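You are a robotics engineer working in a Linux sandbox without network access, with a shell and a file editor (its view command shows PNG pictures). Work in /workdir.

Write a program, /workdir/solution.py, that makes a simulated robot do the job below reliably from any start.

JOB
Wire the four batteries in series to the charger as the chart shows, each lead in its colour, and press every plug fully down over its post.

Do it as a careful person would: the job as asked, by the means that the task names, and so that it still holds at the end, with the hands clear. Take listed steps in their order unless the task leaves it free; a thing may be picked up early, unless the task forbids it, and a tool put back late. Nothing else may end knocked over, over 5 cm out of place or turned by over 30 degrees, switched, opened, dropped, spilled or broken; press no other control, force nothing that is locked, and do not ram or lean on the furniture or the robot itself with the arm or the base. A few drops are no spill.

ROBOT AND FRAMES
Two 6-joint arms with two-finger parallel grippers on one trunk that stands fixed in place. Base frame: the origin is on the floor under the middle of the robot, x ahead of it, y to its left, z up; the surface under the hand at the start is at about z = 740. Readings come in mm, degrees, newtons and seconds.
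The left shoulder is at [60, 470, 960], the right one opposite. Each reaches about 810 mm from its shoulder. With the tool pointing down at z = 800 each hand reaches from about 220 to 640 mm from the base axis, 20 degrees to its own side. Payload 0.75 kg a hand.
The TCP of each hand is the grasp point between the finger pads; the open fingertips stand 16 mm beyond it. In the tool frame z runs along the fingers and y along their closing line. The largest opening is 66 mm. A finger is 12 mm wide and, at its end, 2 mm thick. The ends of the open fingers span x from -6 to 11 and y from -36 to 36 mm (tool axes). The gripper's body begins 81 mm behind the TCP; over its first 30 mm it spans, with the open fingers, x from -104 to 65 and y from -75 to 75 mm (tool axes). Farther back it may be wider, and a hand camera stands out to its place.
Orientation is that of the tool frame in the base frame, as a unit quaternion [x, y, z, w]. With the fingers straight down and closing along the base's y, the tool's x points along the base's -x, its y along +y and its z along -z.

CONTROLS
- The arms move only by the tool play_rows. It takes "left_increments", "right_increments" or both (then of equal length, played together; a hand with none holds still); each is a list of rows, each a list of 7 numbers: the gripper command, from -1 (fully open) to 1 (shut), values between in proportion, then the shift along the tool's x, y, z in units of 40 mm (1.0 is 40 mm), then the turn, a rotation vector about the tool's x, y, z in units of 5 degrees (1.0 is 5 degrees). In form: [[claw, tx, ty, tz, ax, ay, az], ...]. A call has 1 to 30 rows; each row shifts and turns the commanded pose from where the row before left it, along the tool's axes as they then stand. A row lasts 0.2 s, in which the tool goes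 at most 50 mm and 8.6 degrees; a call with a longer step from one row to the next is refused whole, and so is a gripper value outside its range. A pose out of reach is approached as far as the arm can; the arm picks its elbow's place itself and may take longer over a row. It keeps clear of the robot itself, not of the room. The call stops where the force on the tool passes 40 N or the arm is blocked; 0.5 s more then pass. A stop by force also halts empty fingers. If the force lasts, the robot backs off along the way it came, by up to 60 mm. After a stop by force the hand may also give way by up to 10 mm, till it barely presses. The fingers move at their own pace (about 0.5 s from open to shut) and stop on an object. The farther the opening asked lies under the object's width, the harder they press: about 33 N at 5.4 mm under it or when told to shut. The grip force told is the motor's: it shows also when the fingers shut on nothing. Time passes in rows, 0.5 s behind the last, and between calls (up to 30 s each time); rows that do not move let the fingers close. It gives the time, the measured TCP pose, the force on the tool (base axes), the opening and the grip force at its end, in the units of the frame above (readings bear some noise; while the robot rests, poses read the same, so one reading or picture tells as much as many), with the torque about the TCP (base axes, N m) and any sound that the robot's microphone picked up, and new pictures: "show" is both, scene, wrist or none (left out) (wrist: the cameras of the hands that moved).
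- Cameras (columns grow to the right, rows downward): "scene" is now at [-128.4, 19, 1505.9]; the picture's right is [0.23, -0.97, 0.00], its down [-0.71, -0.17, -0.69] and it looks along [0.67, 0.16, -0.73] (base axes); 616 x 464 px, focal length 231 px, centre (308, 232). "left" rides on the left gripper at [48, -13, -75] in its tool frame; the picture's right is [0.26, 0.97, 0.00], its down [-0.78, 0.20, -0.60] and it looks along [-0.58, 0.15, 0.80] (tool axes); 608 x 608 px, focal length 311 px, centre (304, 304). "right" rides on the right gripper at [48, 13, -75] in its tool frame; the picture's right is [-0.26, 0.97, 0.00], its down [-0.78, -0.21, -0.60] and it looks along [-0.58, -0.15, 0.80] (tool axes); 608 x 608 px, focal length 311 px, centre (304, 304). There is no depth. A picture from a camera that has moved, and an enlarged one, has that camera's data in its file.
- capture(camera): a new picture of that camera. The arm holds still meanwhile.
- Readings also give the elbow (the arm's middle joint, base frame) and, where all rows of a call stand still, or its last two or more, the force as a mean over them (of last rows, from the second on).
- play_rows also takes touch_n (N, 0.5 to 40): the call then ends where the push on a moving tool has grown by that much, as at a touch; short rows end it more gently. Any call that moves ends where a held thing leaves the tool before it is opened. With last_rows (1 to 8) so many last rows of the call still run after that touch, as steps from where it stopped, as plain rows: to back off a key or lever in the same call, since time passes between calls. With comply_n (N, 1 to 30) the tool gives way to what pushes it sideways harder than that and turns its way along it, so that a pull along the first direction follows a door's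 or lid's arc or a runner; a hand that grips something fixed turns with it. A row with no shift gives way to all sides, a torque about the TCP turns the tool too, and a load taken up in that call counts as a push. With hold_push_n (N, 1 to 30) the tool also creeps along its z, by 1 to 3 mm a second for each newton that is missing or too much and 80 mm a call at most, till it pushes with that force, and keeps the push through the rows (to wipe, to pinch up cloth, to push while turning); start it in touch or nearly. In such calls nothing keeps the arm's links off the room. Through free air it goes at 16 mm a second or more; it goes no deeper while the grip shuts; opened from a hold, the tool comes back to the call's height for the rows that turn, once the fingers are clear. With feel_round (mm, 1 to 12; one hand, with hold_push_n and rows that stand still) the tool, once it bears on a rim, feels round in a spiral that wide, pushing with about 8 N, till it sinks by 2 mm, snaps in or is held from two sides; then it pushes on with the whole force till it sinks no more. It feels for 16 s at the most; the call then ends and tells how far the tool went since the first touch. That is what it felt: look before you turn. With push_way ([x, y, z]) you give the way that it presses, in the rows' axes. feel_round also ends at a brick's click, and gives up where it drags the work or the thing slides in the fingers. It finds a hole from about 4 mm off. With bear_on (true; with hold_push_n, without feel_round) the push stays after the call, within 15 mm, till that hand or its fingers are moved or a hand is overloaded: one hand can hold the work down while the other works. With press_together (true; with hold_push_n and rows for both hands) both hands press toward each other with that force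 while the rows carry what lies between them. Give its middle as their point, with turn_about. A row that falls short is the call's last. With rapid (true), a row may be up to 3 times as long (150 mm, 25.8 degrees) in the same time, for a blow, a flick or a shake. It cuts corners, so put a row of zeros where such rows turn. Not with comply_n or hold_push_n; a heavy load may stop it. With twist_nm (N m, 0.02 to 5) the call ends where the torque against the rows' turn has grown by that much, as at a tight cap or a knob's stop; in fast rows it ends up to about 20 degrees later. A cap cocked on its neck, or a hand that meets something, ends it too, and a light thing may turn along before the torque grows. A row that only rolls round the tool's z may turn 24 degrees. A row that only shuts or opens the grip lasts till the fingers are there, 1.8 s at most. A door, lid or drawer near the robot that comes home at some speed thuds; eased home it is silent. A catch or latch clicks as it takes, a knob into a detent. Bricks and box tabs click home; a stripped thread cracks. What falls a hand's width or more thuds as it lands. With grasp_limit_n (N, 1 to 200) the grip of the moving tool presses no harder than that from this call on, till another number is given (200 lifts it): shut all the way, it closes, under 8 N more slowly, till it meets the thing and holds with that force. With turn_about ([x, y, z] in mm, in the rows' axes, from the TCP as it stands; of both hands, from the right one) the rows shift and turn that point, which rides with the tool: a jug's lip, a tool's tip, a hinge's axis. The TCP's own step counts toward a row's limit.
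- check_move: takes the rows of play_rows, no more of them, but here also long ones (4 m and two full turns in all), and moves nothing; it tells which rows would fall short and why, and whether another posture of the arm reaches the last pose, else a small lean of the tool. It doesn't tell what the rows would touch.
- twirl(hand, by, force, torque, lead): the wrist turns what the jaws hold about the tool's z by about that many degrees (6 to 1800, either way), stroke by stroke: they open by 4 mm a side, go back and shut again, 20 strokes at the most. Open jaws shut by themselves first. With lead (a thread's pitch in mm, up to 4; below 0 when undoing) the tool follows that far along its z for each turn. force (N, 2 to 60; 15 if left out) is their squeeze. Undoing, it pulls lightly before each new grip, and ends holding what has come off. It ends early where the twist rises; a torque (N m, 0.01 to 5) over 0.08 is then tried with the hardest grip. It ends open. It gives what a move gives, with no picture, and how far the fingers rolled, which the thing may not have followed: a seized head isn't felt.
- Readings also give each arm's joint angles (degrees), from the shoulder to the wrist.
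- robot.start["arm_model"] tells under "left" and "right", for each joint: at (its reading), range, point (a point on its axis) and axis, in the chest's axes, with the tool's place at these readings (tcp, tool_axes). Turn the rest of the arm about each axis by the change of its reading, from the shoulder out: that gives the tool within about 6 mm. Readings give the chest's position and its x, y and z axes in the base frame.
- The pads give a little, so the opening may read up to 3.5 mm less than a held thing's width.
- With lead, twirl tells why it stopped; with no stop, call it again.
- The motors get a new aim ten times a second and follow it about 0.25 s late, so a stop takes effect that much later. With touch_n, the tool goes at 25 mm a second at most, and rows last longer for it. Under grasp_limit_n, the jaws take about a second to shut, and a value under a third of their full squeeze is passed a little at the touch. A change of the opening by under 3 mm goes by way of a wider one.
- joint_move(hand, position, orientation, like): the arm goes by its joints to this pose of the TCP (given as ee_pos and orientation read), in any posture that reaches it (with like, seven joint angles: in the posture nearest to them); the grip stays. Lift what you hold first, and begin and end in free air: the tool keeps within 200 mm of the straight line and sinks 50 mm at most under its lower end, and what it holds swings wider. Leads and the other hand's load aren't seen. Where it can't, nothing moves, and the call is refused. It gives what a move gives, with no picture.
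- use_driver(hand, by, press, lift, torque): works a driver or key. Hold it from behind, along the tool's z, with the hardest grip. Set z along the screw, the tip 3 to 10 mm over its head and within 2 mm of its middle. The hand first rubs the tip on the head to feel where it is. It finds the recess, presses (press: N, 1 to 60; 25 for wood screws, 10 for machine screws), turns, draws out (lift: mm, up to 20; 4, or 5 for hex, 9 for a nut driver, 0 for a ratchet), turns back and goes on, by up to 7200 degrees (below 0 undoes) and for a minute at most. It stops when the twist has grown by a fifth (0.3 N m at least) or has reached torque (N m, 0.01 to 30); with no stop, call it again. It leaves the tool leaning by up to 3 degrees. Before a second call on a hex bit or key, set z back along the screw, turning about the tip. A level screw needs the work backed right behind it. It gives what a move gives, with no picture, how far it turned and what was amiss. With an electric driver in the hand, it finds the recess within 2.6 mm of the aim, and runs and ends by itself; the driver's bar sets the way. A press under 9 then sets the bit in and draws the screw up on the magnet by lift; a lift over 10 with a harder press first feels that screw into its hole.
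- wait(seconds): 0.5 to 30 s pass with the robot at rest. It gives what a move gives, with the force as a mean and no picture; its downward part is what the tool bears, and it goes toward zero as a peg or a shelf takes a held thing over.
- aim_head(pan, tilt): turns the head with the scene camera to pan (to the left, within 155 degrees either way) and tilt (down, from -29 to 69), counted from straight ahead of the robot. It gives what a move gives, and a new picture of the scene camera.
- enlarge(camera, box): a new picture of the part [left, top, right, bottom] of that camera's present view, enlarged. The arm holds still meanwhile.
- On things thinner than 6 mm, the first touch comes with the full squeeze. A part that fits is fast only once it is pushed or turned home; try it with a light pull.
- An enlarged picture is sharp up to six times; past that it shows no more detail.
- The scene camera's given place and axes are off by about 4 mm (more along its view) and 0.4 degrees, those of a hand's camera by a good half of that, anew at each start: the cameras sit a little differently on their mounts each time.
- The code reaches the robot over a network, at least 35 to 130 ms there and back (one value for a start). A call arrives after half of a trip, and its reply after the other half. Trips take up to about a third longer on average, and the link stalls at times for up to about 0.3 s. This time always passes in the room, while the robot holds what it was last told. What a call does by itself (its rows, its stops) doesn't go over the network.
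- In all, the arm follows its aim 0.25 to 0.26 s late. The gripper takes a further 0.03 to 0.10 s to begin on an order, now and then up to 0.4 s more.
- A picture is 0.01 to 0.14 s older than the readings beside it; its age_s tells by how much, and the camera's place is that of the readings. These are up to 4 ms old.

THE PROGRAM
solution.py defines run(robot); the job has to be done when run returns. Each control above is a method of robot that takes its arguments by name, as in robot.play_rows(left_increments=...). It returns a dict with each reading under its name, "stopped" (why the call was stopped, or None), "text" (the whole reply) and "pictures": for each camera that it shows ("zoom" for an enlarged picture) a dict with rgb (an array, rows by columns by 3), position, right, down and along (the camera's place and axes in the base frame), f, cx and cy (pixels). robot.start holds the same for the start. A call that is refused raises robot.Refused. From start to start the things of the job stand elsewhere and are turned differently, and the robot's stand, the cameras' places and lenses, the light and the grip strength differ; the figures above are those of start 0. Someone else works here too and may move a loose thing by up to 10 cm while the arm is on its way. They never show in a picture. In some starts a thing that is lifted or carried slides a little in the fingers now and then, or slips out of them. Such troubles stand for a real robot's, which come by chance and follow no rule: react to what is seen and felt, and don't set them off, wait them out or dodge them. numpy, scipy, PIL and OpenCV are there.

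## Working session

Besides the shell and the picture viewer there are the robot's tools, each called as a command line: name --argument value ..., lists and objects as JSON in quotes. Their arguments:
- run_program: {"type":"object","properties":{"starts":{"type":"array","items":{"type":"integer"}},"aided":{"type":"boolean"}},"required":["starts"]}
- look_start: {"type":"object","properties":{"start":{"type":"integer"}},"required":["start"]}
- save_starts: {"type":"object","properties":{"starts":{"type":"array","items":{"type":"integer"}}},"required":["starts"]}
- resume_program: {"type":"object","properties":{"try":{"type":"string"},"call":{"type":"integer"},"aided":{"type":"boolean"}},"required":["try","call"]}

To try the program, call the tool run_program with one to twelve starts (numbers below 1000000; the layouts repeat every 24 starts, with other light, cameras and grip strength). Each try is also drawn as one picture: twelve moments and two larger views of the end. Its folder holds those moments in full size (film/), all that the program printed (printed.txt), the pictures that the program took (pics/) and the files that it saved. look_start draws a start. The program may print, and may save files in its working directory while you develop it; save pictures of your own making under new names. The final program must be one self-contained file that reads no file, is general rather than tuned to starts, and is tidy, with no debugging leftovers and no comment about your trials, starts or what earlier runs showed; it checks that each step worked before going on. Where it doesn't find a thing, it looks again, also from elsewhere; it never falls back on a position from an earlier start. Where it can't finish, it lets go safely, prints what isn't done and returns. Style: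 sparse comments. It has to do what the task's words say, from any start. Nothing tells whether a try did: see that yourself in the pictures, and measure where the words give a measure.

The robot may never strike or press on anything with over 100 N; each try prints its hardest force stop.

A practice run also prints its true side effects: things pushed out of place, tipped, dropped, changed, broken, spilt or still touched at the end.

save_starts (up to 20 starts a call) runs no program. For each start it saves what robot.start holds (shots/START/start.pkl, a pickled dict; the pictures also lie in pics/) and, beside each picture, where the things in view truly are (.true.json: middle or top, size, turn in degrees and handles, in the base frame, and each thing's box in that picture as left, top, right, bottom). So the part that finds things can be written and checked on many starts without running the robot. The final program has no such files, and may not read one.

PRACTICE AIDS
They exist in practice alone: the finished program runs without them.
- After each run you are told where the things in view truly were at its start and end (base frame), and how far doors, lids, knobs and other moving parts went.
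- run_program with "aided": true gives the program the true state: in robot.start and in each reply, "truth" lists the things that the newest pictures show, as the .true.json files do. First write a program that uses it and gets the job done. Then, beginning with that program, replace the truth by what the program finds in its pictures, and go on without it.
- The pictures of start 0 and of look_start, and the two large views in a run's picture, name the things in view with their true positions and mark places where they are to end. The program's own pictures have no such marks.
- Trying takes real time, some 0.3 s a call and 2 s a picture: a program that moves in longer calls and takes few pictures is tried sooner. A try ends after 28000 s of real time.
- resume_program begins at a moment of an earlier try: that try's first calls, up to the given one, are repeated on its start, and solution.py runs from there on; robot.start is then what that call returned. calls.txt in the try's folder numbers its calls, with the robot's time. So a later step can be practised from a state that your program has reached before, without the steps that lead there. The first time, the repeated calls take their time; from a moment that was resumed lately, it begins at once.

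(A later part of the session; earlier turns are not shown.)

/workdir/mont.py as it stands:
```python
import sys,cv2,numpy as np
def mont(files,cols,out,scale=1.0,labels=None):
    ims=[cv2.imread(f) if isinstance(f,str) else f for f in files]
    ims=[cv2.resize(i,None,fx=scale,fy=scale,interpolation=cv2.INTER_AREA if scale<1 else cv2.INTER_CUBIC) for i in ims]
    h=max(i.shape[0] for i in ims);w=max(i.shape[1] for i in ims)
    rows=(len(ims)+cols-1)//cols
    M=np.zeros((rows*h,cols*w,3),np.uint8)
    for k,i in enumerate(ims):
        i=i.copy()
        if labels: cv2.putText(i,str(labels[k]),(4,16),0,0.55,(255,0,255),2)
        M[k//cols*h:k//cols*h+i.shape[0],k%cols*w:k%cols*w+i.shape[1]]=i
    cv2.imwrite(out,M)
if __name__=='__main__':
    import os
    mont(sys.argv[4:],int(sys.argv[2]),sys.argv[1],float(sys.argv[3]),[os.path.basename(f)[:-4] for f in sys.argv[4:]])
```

run_program --starts '[3012,3013,3014,3015,3016,3017]'

```text
start 3012: the program ran to its end; ended at 657 s after 339 calls; force stops 0; side effects: none; picture: runs/059_start3012/film.png
truly, at the start (base frame, mm): red lead middle [395.0, 268.0, 746.0]; red plug middle [355.0, 365.0, 755.0], turned -70.0 degrees; red plug middle [426.0, 167.0, 755.0], turned 110.0 degrees; yellow lead middle [327.0, 115.0, 746.0]; yellow plug middle [312.0, 219.0, 755.0], turned -80.0 degrees; yellow plug middle [350.0, 12.0, 755.0], turned 100.0 degrees; yellow lead middle [433.0, -6.0, 746.0]; yellow plug middle [446.0, 99.0, 755.0], turned -99.0 degrees; yellow plug middle [413.0, -110.0, 755.0], turned 81.0 degrees; yellow lead middle [346.0, -151.0, 746.0]; yellow plug middle [361.0, -47.0, 755.0], turned -96.0 degrees; yellow plug middle [340.0, -257.0, 755.0], turned 84.0 degrees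; black lead middle [390.0, -270.0, 746.0]; black plug middle [423.0, -170.0, 755.0], turned -111.0 degrees; black plug middle [348.0, -367.0, 755.0], turned 69.0 degrees
truly, at the end (base frame, mm): red lead middle [525.0, 167.0, 839.0]; red plug middle [550.0, 225.0, 850.0], turned 178.0 degrees; red plug middle [593.0, 131.0, 850.0], turned -158.0 degrees; yellow lead middle [505.0, 74.0, 843.0]; yellow plug middle [508.0, 132.0, 850.0], turned -173.0 degrees; yellow plug middle [592.0, 38.0, 850.0], turned 176.0 degrees; yellow lead middle [538.0, -33.0, 850.0]; yellow plug middle [512.0, 33.0, 850.0], turned -106.0 degrees; yellow plug middle [593.0, -59.0, 850.0], turned -154.0 degrees; yellow lead middle [515.0, -128.0, 841.0]; yellow plug middle [593.0, -153.0, 850.0], turned -169.0 degrees; yellow plug middle [513.0, -62.0, 850.0], turned -92.0 degrees; black lead middle [525.0, -203.0, 819.0]; black plug middle [552.0, -242.0, 850.0], turned 140.0 degrees; black plug middle [514.0, -157.0, 850.0], turned -82.0 degrees
Starting the step anew: the red plug cannot go onto charger + the way it is held
All plugs are down on their posts.

start 3013: the program ran to its end; ended at 597 s after 319 calls; force stops 0; side effects: none; picture: runs/059_start3013/film.png
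truly, at the start (base frame, mm): red lead middle [456.0, 262.0, 746.0]; red plug middle [483.0, 364.0, 755.0], turned -108.0 degrees; red plug middle [419.0, 163.0, 755.0], turned 72.0 degrees; yellow lead middle [363.0, 206.0, 746.0]; yellow plug middle [377.0, 311.0, 755.0], turned -95.0 degrees; yellow plug middle [359.0, 101.0, 755.0], turned 85.0 degrees; yellow lead middle [444.0, -26.0, 746.0]; yellow plug middle [442.0, 79.0, 755.0], turned -91.0 degrees; yellow plug middle [439.0, -132.0, 755.0], turned 89.0 degrees; yellow lead middle [318.0, -183.0, 746.0]; yellow plug middle [335.0, -79.0, 755.0], turned -97.0 degrees; yellow plug middle [310.0, -288.0, 755.0], turned 83.0 degrees; black lead middle [368.0, -288.0, 746.0]; black plug middle [408.0, -190.0, 755.0], turned -115.0 degrees; black plug middle [320.0, -382.0, 755.0], turned 65.0 degrees
truly, at the end (base frame, mm): red lead middle [518.0, 175.0, 845.0]; red plug middle [551.0, 225.0, 850.0], turned 178.0 degrees; red plug middle [593.0, 133.0, 850.0], turned 173.0 degrees; yellow lead middle [504.0, 72.0, 844.0]; yellow plug middle [509.0, 132.0, 850.0], turned -168.0 degrees; yellow plug middle [593.0, 38.0, 850.0], turned 176.0 degrees; yellow lead middle [545.0, -10.0, 844.0]; yellow plug middle [512.0, 33.0, 850.0], turned -105.0 degrees; yellow plug middle [593.0, -55.0, 850.0], turned 141.0 degrees; yellow lead middle [538.0, -122.0, 844.0]; yellow plug middle [593.0, -151.0, 850.0], turned 164.0 degrees; yellow plug middle [512.0, -62.0, 850.0], turned -102.0 degrees; black lead middle [520.0, -217.0, 833.0]; black plug middle [552.0, -242.0, 850.0], turned 140.0 degrees; black plug middle [513.0, -157.0, 850.0], turned -90.0 degrees
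All plugs are down on their posts.

start 3014: the program ran to its end; ended at 770 s after 414 calls; force stops 0; side effects: none; picture: runs/059_start3014/film.png
truly, at the start (base frame, mm): red lead middle [401.0, 248.0, 746.0]; red plug middle [358.0, 344.0, 755.0], turned -69.0 degrees; red plug middle [435.0, 148.0, 755.0], turned 111.0 degrees; yellow lead middle [355.0, 146.0, 746.0]; yellow plug middle [390.0, 246.0, 755.0], turned -107.0 degrees; yellow plug middle [328.0, 44.0, 755.0], turned 73.0 degrees; yellow lead middle [406.0, -69.0, 746.0]; yellow plug middle [413.0, 36.0, 755.0], turned -96.0 degrees; yellow plug middle [390.0, -174.0, 755.0], turned 84.0 degrees; yellow lead middle [352.0, -153.0, 746.0]; yellow plug middle [327.0, -51.0, 755.0], turned -74.0 degrees; yellow plug middle [387.0, -253.0, 755.0], turned 106.0 degrees; black lead middle [473.0, -276.0, 746.0]; black plug middle [450.0, -173.0, 755.0], turned -80.0 degrees; black plug middle [486.0, -381.0, 755.0], turned 100.0 degrees
truly, at the end (base frame, mm): red lead middle [521.0, 173.0, 840.0]; red plug middle [551.0, 226.0, 850.0], turned 172.0 degrees; red plug middle [592.0, 132.0, 850.0], turned -171.0 degrees; yellow lead middle [505.0, 76.0, 842.0]; yellow plug middle [508.0, 132.0, 850.0], turned -177.0 degrees; yellow plug middle [593.0, 38.0, 850.0], turned 172.0 degrees; yellow lead middle [530.0, -145.0, 856.0]; yellow plug middle [512.0, -62.0, 850.0], turned -103.0 degrees; yellow plug middle [594.0, -155.0, 850.0], turned -136.0 degrees; yellow lead middle [519.0, -27.0, 839.0]; yellow plug middle [593.0, -56.0, 850.0], turned 157.0 degrees; yellow plug middle [512.0, 33.0, 850.0], turned -103.0 degrees; black lead middle [545.0, -212.0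, 842.0]; black plug middle [553.0, -241.0, 850.0], turned 119.0 degrees; black plug middle [515.0, -157.0, 850.0], turned -70.0 degrees
All plugs are down on their posts.

start 3015: the program ran to its end; ended at 2291 s after 1155 calls; force stops 1, the hardest at 40 N; side effects: none; picture: runs/059_start3015/film.png
truly, at the start (base frame, mm): red lead middle [370.0, 270.0, 746.0]; red plug middle [356.0, 375.0, 755.0], turned -85.0 degrees; red plug middle [375.0, 165.0, 755.0], turned 95.0 degrees; yellow lead middle [317.0, 134.0, 746.0]; yellow plug middle [317.0, 240.0, 755.0], turned -88.0 degrees; yellow plug middle [325.0, 29.0, 755.0], turned 92.0 degrees; yellow lead middle [446.0, -4.0, 746.0]; yellow plug middle [433.0, 100.0, 755.0], turned -85.0 degrees; yellow plug middle [450.0, -110.0, 755.0], turned 95.0 degrees; yellow lead middle [386.0, -219.0, 746.0]; yellow plug middle [374.0, -114.0, 755.0], turned -81.0 degrees; yellow plug middle [408.0, -323.0, 755.0], turned 99.0 degrees; black lead middle [440.0, -309.0, 746.0]; black plug middle [453.0, -204.0, 755.0], turned -99.0 degrees; black plug middle [418.0, -412.0, 755.0], turned 81.0 degrees
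truly, at the end (base frame, mm): red lead middle [370.0, 270.0, 746.0]; red plug middle [356.0, 375.0, 755.0], turned -85.0 degrees; red plug middle [375.0, 165.0, 755.0], turned 95.0 degrees; yellow lead middle [317.0, 134.0, 746.0]; yellow plug middle [317.0, 240.0, 755.0], turned -88.0 degrees; yellow plug middle [325.0, 29.0, 755.0], turned 92.0 degrees; yellow lead middle [443.0, -5.0, 746.0]; yellow plug middle [433.0, 100.0, 755.0], turned -85.0 degrees; yellow plug middle [448.0, -110.0, 755.0], turned 96.0 degrees; yellow lead middle [371.0, -222.0, 746.0]; yellow plug middle [373.0, -118.0, 755.0], turned -93.0 degrees; yellow plug middle [404.0, -319.0, 755.0], turned 120.0 degrees; black lead middle [541.0, -190.0, 831.0]; black plug middle [524.0, -154.0, 856.0], turned -90.0 degrees; black plug middle [535.0, -209.0, 761.0], turned -50.0 degrees
Starting the step anew: the black plug does not go onto charger -
While getting clear: the right arm cannot go that way
Starting the step anew: the right arm stopped: stopped in row 5 (right hand): the force on the tool passed its limit at 40 N (the readings are from after the stop); the commanded pose is now the measured one
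Starting the step anew: the black plug is no longer where it was
Starting the step anew: the black plug is no longer where it was
Starting the step anew: the right arm stopped: stopped in row 8 (right hand): the held thing left the tool; the commanded pose is now the measured one
Starting the step anew: the black plug does not go fully down on 4 -
Starting the step anew: the fingers missed the black plug
Starting the step anew: the black plug cannot go onto 4 - the way it is held
Starting the step anew: the fingers missed the black plug
Starting the step anew: the black plug cannot go onto 4 - the way it is held
Not done: no plug is known to be fully down on charger -, 3 -, 4 +, 2 -, 3 +, 1 -, 2 +, charger +, 1 +

start 3016: the program ran to its end; ended at 1044 s after 547 calls; force stops 0; side effects: none; picture: runs/059_start3016/film.png
truly, at the start (base frame, mm): red lead middle [379.0, 275.0, 746.0]; red plug middle [367.0, 380.0, 755.0], turned -86.0 degrees; red plug middle [381.0, 169.0, 755.0], turned 94.0 degrees; yellow lead middle [337.0, 163.0, 746.0]; yellow plug middle [347.0, 269.0, 755.0], turned -93.0 degrees; yellow plug middle [335.0, 58.0, 755.0], turned 87.0 degrees; yellow lead middle [446.0, -25.0, 746.0]; yellow plug middle [436.0, 80.0, 755.0], turned -87.0 degrees; yellow plug middle [448.0, -131.0, 755.0], turned 93.0 degrees; yellow lead middle [356.0, -194.0, 746.0]; yellow plug middle [361.0, -88.0, 755.0], turned -90.0 degrees; yellow plug middle [360.0, -299.0, 755.0], turned 90.0 degrees; black lead middle [455.0, -301.0, 746.0]; black plug middle [455.0, -195.0, 755.0], turned -92.0 degrees; black plug middle [446.0, -406.0, 755.0], turned 88.0 degrees
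truly, at the end (base frame, mm): red lead middle [524.0, 183.0, 839.0]; red plug middle [594.0, 136.0, 850.0], turned 134.0 degrees; red plug middle [550.0, 225.0, 850.0], turned -179.0 degrees; yellow lead middle [526.0, 61.0, 843.0]; yellow plug middle [595.0, 33.0, 850.0], turned -113.0 degrees; yellow plug middle [509.0, 131.0, 850.0], turned -163.0 degrees; yellow lead middle [549.0, -4.0, 843.0]; yellow plug middle [512.0, 33.0, 850.0], turned -102.0 degrees; yellow plug middle [593.0, -55.0, 850.0], turned 144.0 degrees; yellow lead middle [520.0, -142.0, 853.0]; yellow plug middle [593.0, -155.0, 850.0], turned -144.0 degrees; yellow plug middle [512.0, -62.0, 850.0], turned -102.0 degrees; black lead middle [533.0, -214.0, 840.0]; black plug middle [554.0, -242.0, 852.0], turned 114.0 degrees; black plug middle [514.0, -157.0, 850.0], turned -71.0 degrees
Starting the step anew: the black plug does not go fully down on charger -
Starting the step anew: the red plug cannot go onto charger + the way it is held
All plugs are down on their posts.

start 3017: the program ran to its end; ended at 929 s after 490 calls; force stops 0; side effects: none; picture: runs/059_start3017/film.png
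truly, at the start (base frame, mm): red lead middle [362.0, 203.0, 746.0]; red plug middle [335.0, 305.0, 755.0], turned -78.0 degrees; red plug middle [380.0, 99.0, 755.0], turned 102.0 degrees; yellow lead middle [336.0, 151.0, 746.0]; yellow plug middle [355.0, 255.0, 755.0], turned -98.0 degrees; yellow plug middle [326.0, 45.0, 755.0], turned 82.0 degrees; yellow lead middle [433.0, -16.0, 746.0]; yellow plug middle [433.0, 89.0, 755.0], turned -92.0 degrees; yellow plug middle [425.0, -122.0, 755.0], turned 88.0 degrees; yellow lead middle [358.0, -154.0, 746.0]; yellow plug middle [334.0, -51.0, 755.0], turned -74.0 degrees; yellow plug middle [392.0, -254.0, 755.0], turned 106.0 degrees; black lead middle [453.0, -343.0, 746.0]; black plug middle [444.0, -238.0, 755.0], turned -88.0 degrees; black plug middle [453.0, -449.0, 755.0], turned 92.0 degrees
truly, at the end (base frame, mm): red lead middle [524.0, 171.0, 840.0]; red plug middle [593.0, 132.0, 850.0], turned -171.0 degrees; red plug middle [551.0, 226.0, 850.0], turned 170.0 degrees; yellow lead middle [505.0, 74.0, 843.0]; yellow plug middle [509.0, 132.0, 850.0], turned -171.0 degrees; yellow plug middle [593.0, 38.0, 850.0], turned 171.0 degrees; yellow lead middle [541.0, -16.0, 845.0]; yellow plug middle [512.0, 33.0, 850.0], turned -104.0 degrees; yellow plug middle [593.0, -56.0, 850.0], turned 158.0 degrees; yellow lead middle [520.0, -142.0, 855.0]; yellow plug middle [512.0, -62.0, 850.0], turned -102.0 degrees; yellow plug middle [593.0, -154.0, 850.0], turned -163.0 degrees; black lead middle [494.0, -220.0, 824.0]; black plug middle [551.0, -246.0, 850.0], turned -161.0 degrees; black plug middle [510.0, -156.0, 850.0], turned -125.0 degrees
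All plugs are down on their posts.
```

```bash
cd /workdir && python3 ends.py 059 && cp viz/b.png viz/b059.png; ls runs/059_start3015 runs/059_start3015/pics | head -120; cat ends.py; cat sv.py
```

```text
runs/059_start3015:
calls.txt
film
film.png
pics
printed.txt
solution.py

runs/059_start3015/pics:
000_left.json
000_left.png
000_right.json
000_right.png
000_scene.json
000_scene.png
004_scene.json
004_scene.png
005_zoom.json
005_zoom.png
006_zoom.json
006_zoom.png
007_zoom.json
007_zoom.png
010_right.json
010_right.png
011_right.json
011_right.png
012_right.json
012_right.png
015_right.json
015_right.png
020_right.json
020_right.png
021_right.json
021_right.png
023_right.json
023_right.png
024_right.json
024_right.png
025_right.json
025_right.png
026_right.json
026_right.png
027_right.json
027_right.png
029_right.json
029_right.png
035_right.json
035_right.png
041_right.json
041_right.png
048_zoom.json
048_zoom.png
049_zoom.json
049_zoom.png
050_zoom.json
050_zoom.png
051_right.json
051_right.png
053_right.json
053_right.png
054_right.json
054_right.png
056_right.json
056_right.png
060_right.json
060_right.png
062_right.json
062_right.png
063_right.json
063_right.png
064_right.json
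064_right.png
065_right.json
065_right.png
066_right.json
066_right.png
068_right.json
068_right.png
069_right.json
069_right.png
077_right.json
077_right.png
083_right.json
083_right.png
088_zoom.json
088_zoom.png
089_zoom.json
089_zoom.png
090_zoom.json
090_zoom.png
093_right.json
093_right.png
094_right.json
094_right.png
095_right.json
095_right.png
096_right.json
096_right.png
097_right.json
097_right.png
098_right.json
098_right.png
1002_zoom.json
1002_zoom.png
1003_zoom.json
1003_zoom.png
1004_zoom.json
1004_zoom.png
1005_right.json
1005_right.png
1007_right.json
1007_right.png
1008_right.json
1008_right.png
1011_right.json
1011_right.png
1013_right.json
1013_right.png
1014_right.json
import sys,glob,cv2,numpy as np
from mont import mont
ds=sorted(glob.glob('runs/'+sys.argv[1]+'*'))
ims=[np.hstack([cv2.imread(f) for f in sorted(glob.glob(d+'/pics/*_zoom.png'),key=lambda f:int(f.split('/')[-1].split('_')[0]))[-3:]])[20:250,560:1300] for d in ds]
mont(ims,2,'viz/b.png',1.0,[d[5:] for d in ds])
# sv.py run [indices]: montage of the survey pictures
import sys,glob,cv2,numpy as np
from mont import mont
d=sorted(glob.glob('runs/'+sys.argv[1]+'*'))[-1]
z=sorted(glob.glob(d+'/pics/*_zoom.png'))
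ims=[np.hstack([cv2.imread(f) for f in z[i:i+3]]) for i in range(0,len(z)-2,3)]
calls=[l.split()[0] for l in open(d+'/log.txt') if ' survey' in l] if glob.glob(d+'/log.txt') else range(len(ims))
idx=[int(x) for x in sys.argv[2].split(',')] if len(sys.argv)>2 else range(len(ims))
w=ims[0].shape[1]
print(len(ims),ims[0].shape,list(enumerate(calls)))
cols=int(sys.argv[3]) if len(sys.argv)>3 else 2
mont([ims[i][:,int(w*.2):int(w*.8)] for i in idx],cols,'viz/a.png',1500/cols/(w*.6),['%d:%s'%(i,calls[i]) for i in idx])
```

View /workdir/viz/b059.png

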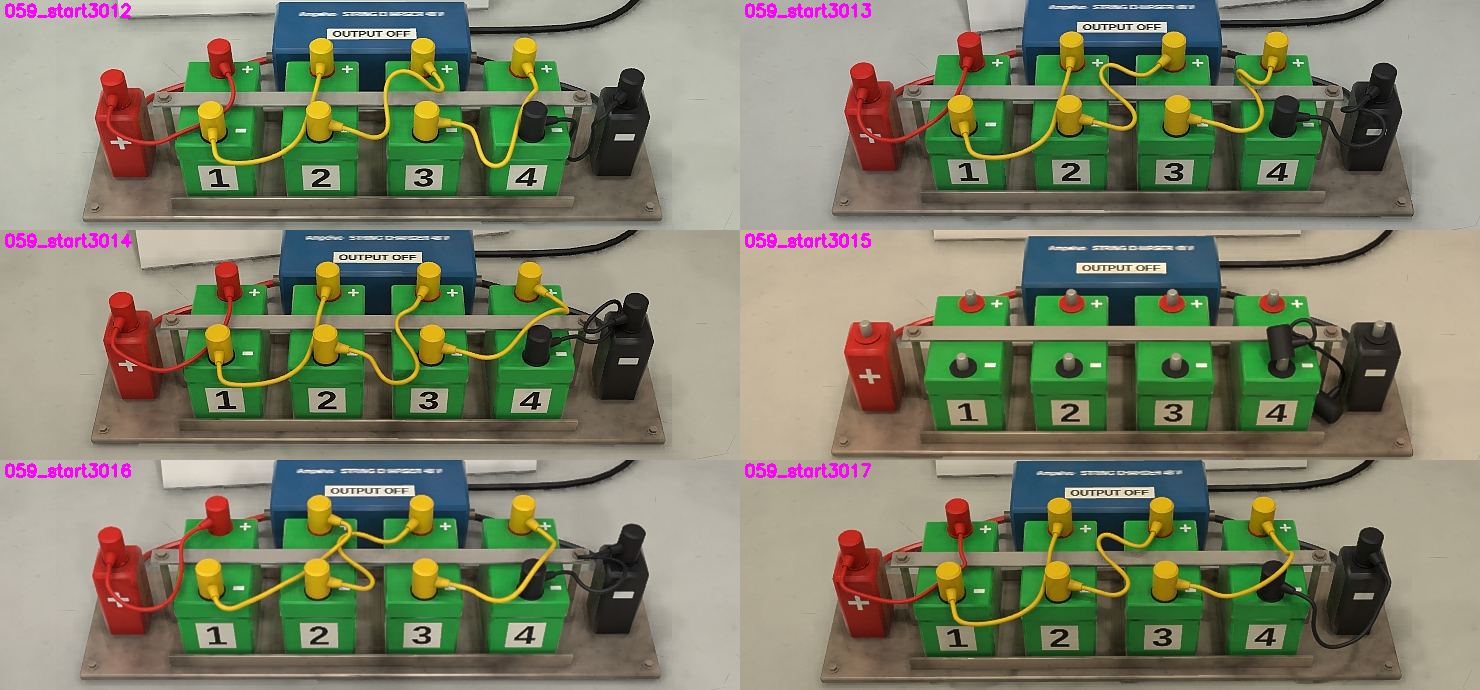

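```bash
cd /workdir && cat mont.py; cat > wp.py <<'E'
import sys,glob,cv2,numpy as np
from mont import mont
d=sorted(glob.glob('runs/'+sys.argv[1]+'*'))[-1]
a,b=int(sys.argv[2]),int(sys.argv[3]); st=int(sys.argv[5]) if len(sys.argv)>5 else 1
n=lambda f:int(f.split('/')[-1].split('_')[0])
fs=[f for f in sorted(glob.glob(d+'/pics/*_right.png')+glob.glob(d+'/pics/*_left.png'),key=n) if a<=n(f)<=b][::st]
ims=[(255*(cv2.imread(f)/255.)**0.6).astype(np.uint8)[60:480,100:520] for f in fs]
mont(ims,6,sys.argv[4],0.62,[str(n(f)) for f in fs]); print(len(fs))
E
python3 wp.py 059_start3015 93 135 viz/a.png; ls runs/059_start3015/pics | grep png | sort -n | awk '{printf "%s ",$1}' | sed 's/.png//g' | cut -c1-2500; echo; ls runs/059_start3016/pics | grep png | sort -n | awk '{printf "%s ",$1}' | sed 's/.png//g' | cut -c1-2500
```

```text
import sys,cv2,numpy as np
def mont(files,cols,out,scale=1.0,labels=None):
    ims=[cv2.imread(f) if isinstance(f,str) else f for f in files]
    ims=[cv2.resize(i,None,fx=scale,fy=scale,interpolation=cv2.INTER_AREA if scale<1 else cv2.INTER_CUBIC) for i in ims]
    h=max(i.shape[0] for i in ims);w=max(i.shape[1] for i in ims)
    rows=(len(ims)+cols-1)//cols
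    M=np.zeros((rows*h,cols*w,3),np.uint8)
    for k,i in enumerate(ims):
        i=i.copy()
        if labels: cv2.putText(i,str(labels[k]),(4,16),0,0.55,(255,0,255),2)
        M[k//cols*h:k//cols*h+i.shape[0],k%cols*w:k%cols*w+i.shape[1]]=i
    cv2.imwrite(out,M)
if __name__=='__main__':
    import os
    mont(sys.argv[4:],int(sys.argv[2]),sys.argv[1],float(sys.argv[3]),[os.path.basename(f)[:-4] for f in sys.argv[4:]])
32
000_left 000_right 000_scene 004_scene 005_zoom 006_zoom 007_zoom 010_right 011_right 012_right 015_right 020_right 021_right 023_right 024_right 025_right 026_right 027_right 029_right 035_right 041_right 048_zoom 049_zoom 050_zoom 051_right 053_right 054_right 056_right 060_right 062_right 063_right 064_right 065_right 066_right 068_right 069_right 077_right 083_right 088_zoom 089_zoom 090_zoom 093_right 094_right 095_right 096_right 097_right 098_right 101_right 104_right 105_right 106_right 107_right 108_right 109_right 111_right 112_right 113_right 114_right 115_right 116_right 117_right 118_right 120_right 121_right 122_right 123_right 124_right 125_right 126_right 127_right 129_right 130_right 131_right 137_zoom 138_zoom 139_zoom 140_right 142_right 143_right 144_right 148_right 150_right 152_right 153_right 154_right 155_right 166_right 171_right 177_zoom 178_zoom 179_zoom 180_left 182_right 185_right 187_right 192_right 197_zoom 198_zoom 199_zoom 200_left 202_right 205_right 206_right 207_right 210_right 211_right 212_right 213_right 215_right 222_right 227_right 232_zoom 233_zoom 234_zoom 235_right 236_right 237_right 240_right 243_right 244_right 245_right 246_right 247_right 256_right 263_right 268_zoom 269_zoom 270_zoom 271_left 274_right 277_right 278_right 279_right 283_right 285_right 286_right 287_right 288_right 289_right 290_right 291_right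 292_right 293_right 295_right 296_right 297_right 298_right 307_right 312_right 317_zoom 318_zoom 319_zoom 320_right 321_right 322_right 325_right 328_right 329_right 330_right 331_right 332_right 333_right 334_right 335_right 336_right 337_right 338_right 339_right 340_right 349_right 356_right 364_zoom 365_zoom 366_zoom 367_right 369_right 375_right 379_zoom 380_zoom 381_zoom 383_right 389_zoom 390_zoom 391_zoom 392_right 393_right 394_right 397_right 399_right 400_right 402_right 403_right 404_right 405_right 406_right 407_right 408_right 409_right 410_right 411_right 412_right 419_right 424_right 428_zoom 429_zoom 430_zoom 431_right 433_right 434_right 437_right 439_right 440_right 441_right 442_right 443_right 453_right 459_right 464_zoom 465_zoom 466_zoom 467_left 469_right 473_right 474_right 475_right 476_right 479_right 481_right 482_right 483_right 484_right 485_right 493_right 498_right 503_zoom 504_zoom 505_zoom 506_right 507_right 508_right 511_right 513_right 514_right 515_right 516_right 517_right 526_right 531_right 535_zoom 536_zoom 537_zoom 538_right 539_right 540_right 543_right 545

000_left 000_right 000_scene 004_scene 005_zoom 006_zoom 007_zoom 010_right 011_right 012_right 014_right 016_right 021_right 022_right 024_right 025_right 026_right 037_right 043_right 050_zoom 051_zoom 052_zoom 053_right 055_right 056_right 059_right 062_right 063_right 064_right 065_right 067_right 068_right 069_right 070_right 071_right 082_right 088_right 093_zoom 094_zoom 095_zoom 098_right 100_right 108_right 111_right 117_right 121_right 126_right 135_zoom 136_zoom 137_zoom 139_right 140_right 142_right 145_right 146_right 147_right 148_right 149_right 151_right 152_right 153_right 163_right 169_right 174_zoom 175_zoom 176_zoom 178_right 180_right 186_right 192_zoom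 193_zoom 194_zoom 196_right 197_right 198_right 202_right 203_right 204_right 205_right 206_right 216_right 221_right 227_zoom 228_zoom 229_zoom 231_right 233_right 240_right 243_right 249_right 255_zoom 256_zoom 257_zoom 259_right 260_right 261_right 264_right 266_right 267_right 268_right 269_right 278_right 285_right 290_zoom 291_zoom 292_zoom 295_right 296_right 297_right 299_right 302_right 304_right 305_right 306_right 307_right 316_right 321_right 326_zoom 327_zoom 328_zoom 329_right 330_right 331_right 333_right 336_right 337_right 338_right 339_right 340_right 341_right 342_right 343_right 344_right 351_right 358_right 363_zoom 364_zoom 365_zoom 366_left 367_left 368_left 370_left 373_left 374_left 375_left 376_left 377_left 387_left 392_left 397_zoom 398_zoom 399_zoom 401_left 405_right 406_right 407_right 409_right 411_right 413_right 414_right 415_right 416_right 417_right 418_right 419_right 420_right 427_right 434_right 438_zoom 439_zoom 440_zoom 442_left 443_left 444_left 446_left 450_left 451_left 452_left 453_left 454_left 462_left 467_left 471_zoom 472_zoom 473_zoom 476_left 477_left 478_left 479_left 481_left 483_left 484_left 485_left 486_left 487_left 488_left 489_left 490_left 491_left 501_left 506_left 510_zoom 511_zoom 512_zoom 513_left 514_left 515_left 517_left 519_left 527_zoom 528_zoom 529_zoom 531_left 532_left 533_left 534_left 536_left 539_left 540_left 541_left 542_left 543_left 544_left 545_left 546_left 553_left 558_left 563_zoom 564_zoom 565_zoom 568_left 569_left 570_left 572_left 574_left 575_left 576_left 577_left 578_left 588_left 593_left 599_zoom 600_zoom 601_zoom 
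```

View /workdir/viz/a.png

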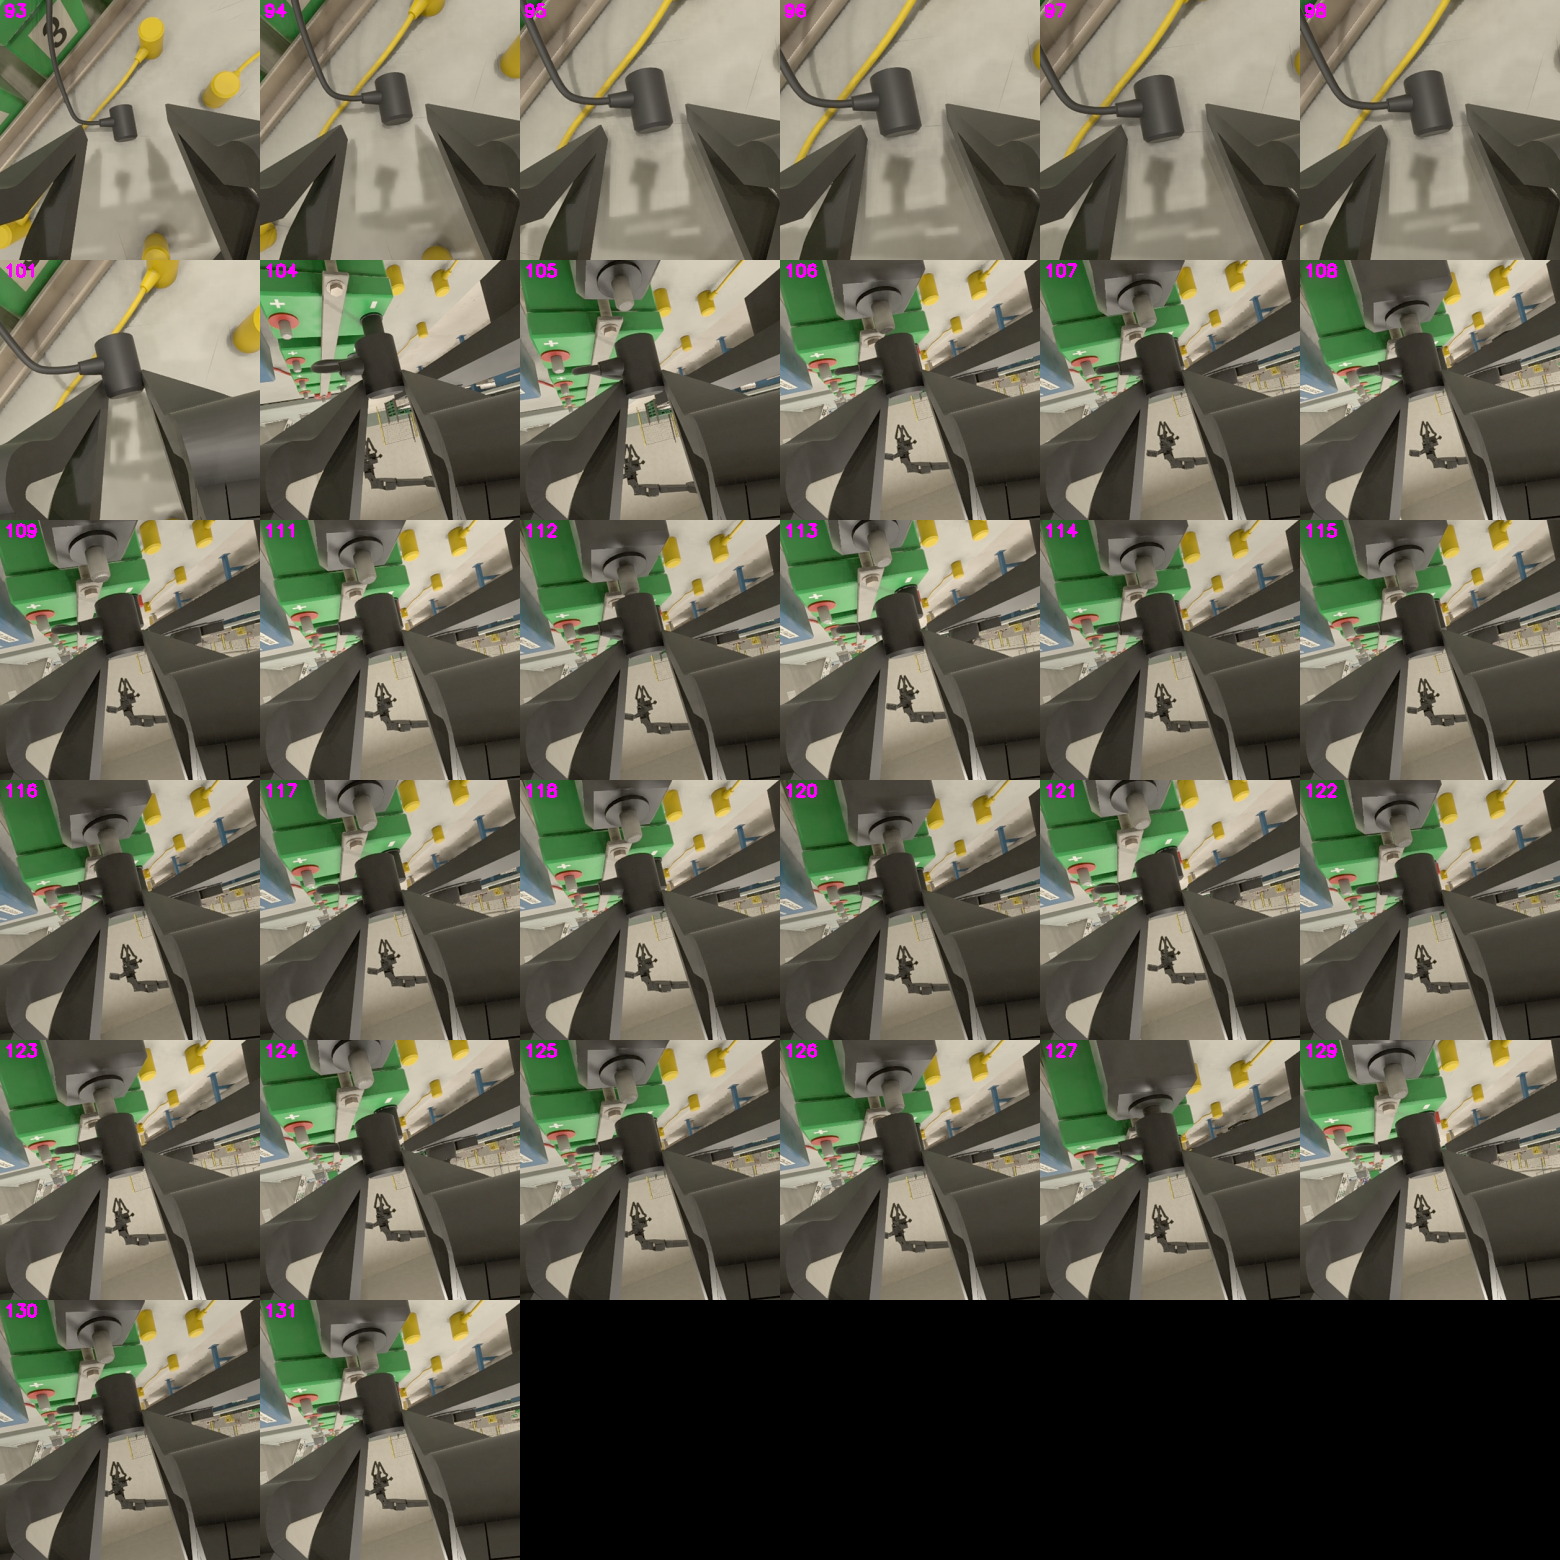

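```bash
cd /workdir && cat > sv2.py <<'E'
import sys,glob,cv2,numpy as np
from mont import mont
d=sorted(glob.glob('runs/'+sys.argv[1]+'*'))[-1]
n=lambda f:int(f.split('/')[-1].split('_')[0])
z=sorted(glob.glob(d+'/pics/*_zoom.png'),key=n)
N=int(sys.argv[3])
ims=[np.hstack([cv2.imread(f) for f in z[i:i+3]])[40:420,960:1400] for i in range(0,min(len(z)-2,3*N),3)]
mont(ims,int(sys.argv[4]),sys.argv[2],1560/440/int(sys.argv[4]),[str(n(z[3*i])) for i in range(len(ims))])
E
python3 sv2.py 059_start3015 viz/a.png 41 6; python3 sv2.py 059_start3016 viz/c.png 8 4; python3 wp.py 059_start3016 59 190 viz/d.png
```

```text
35
```

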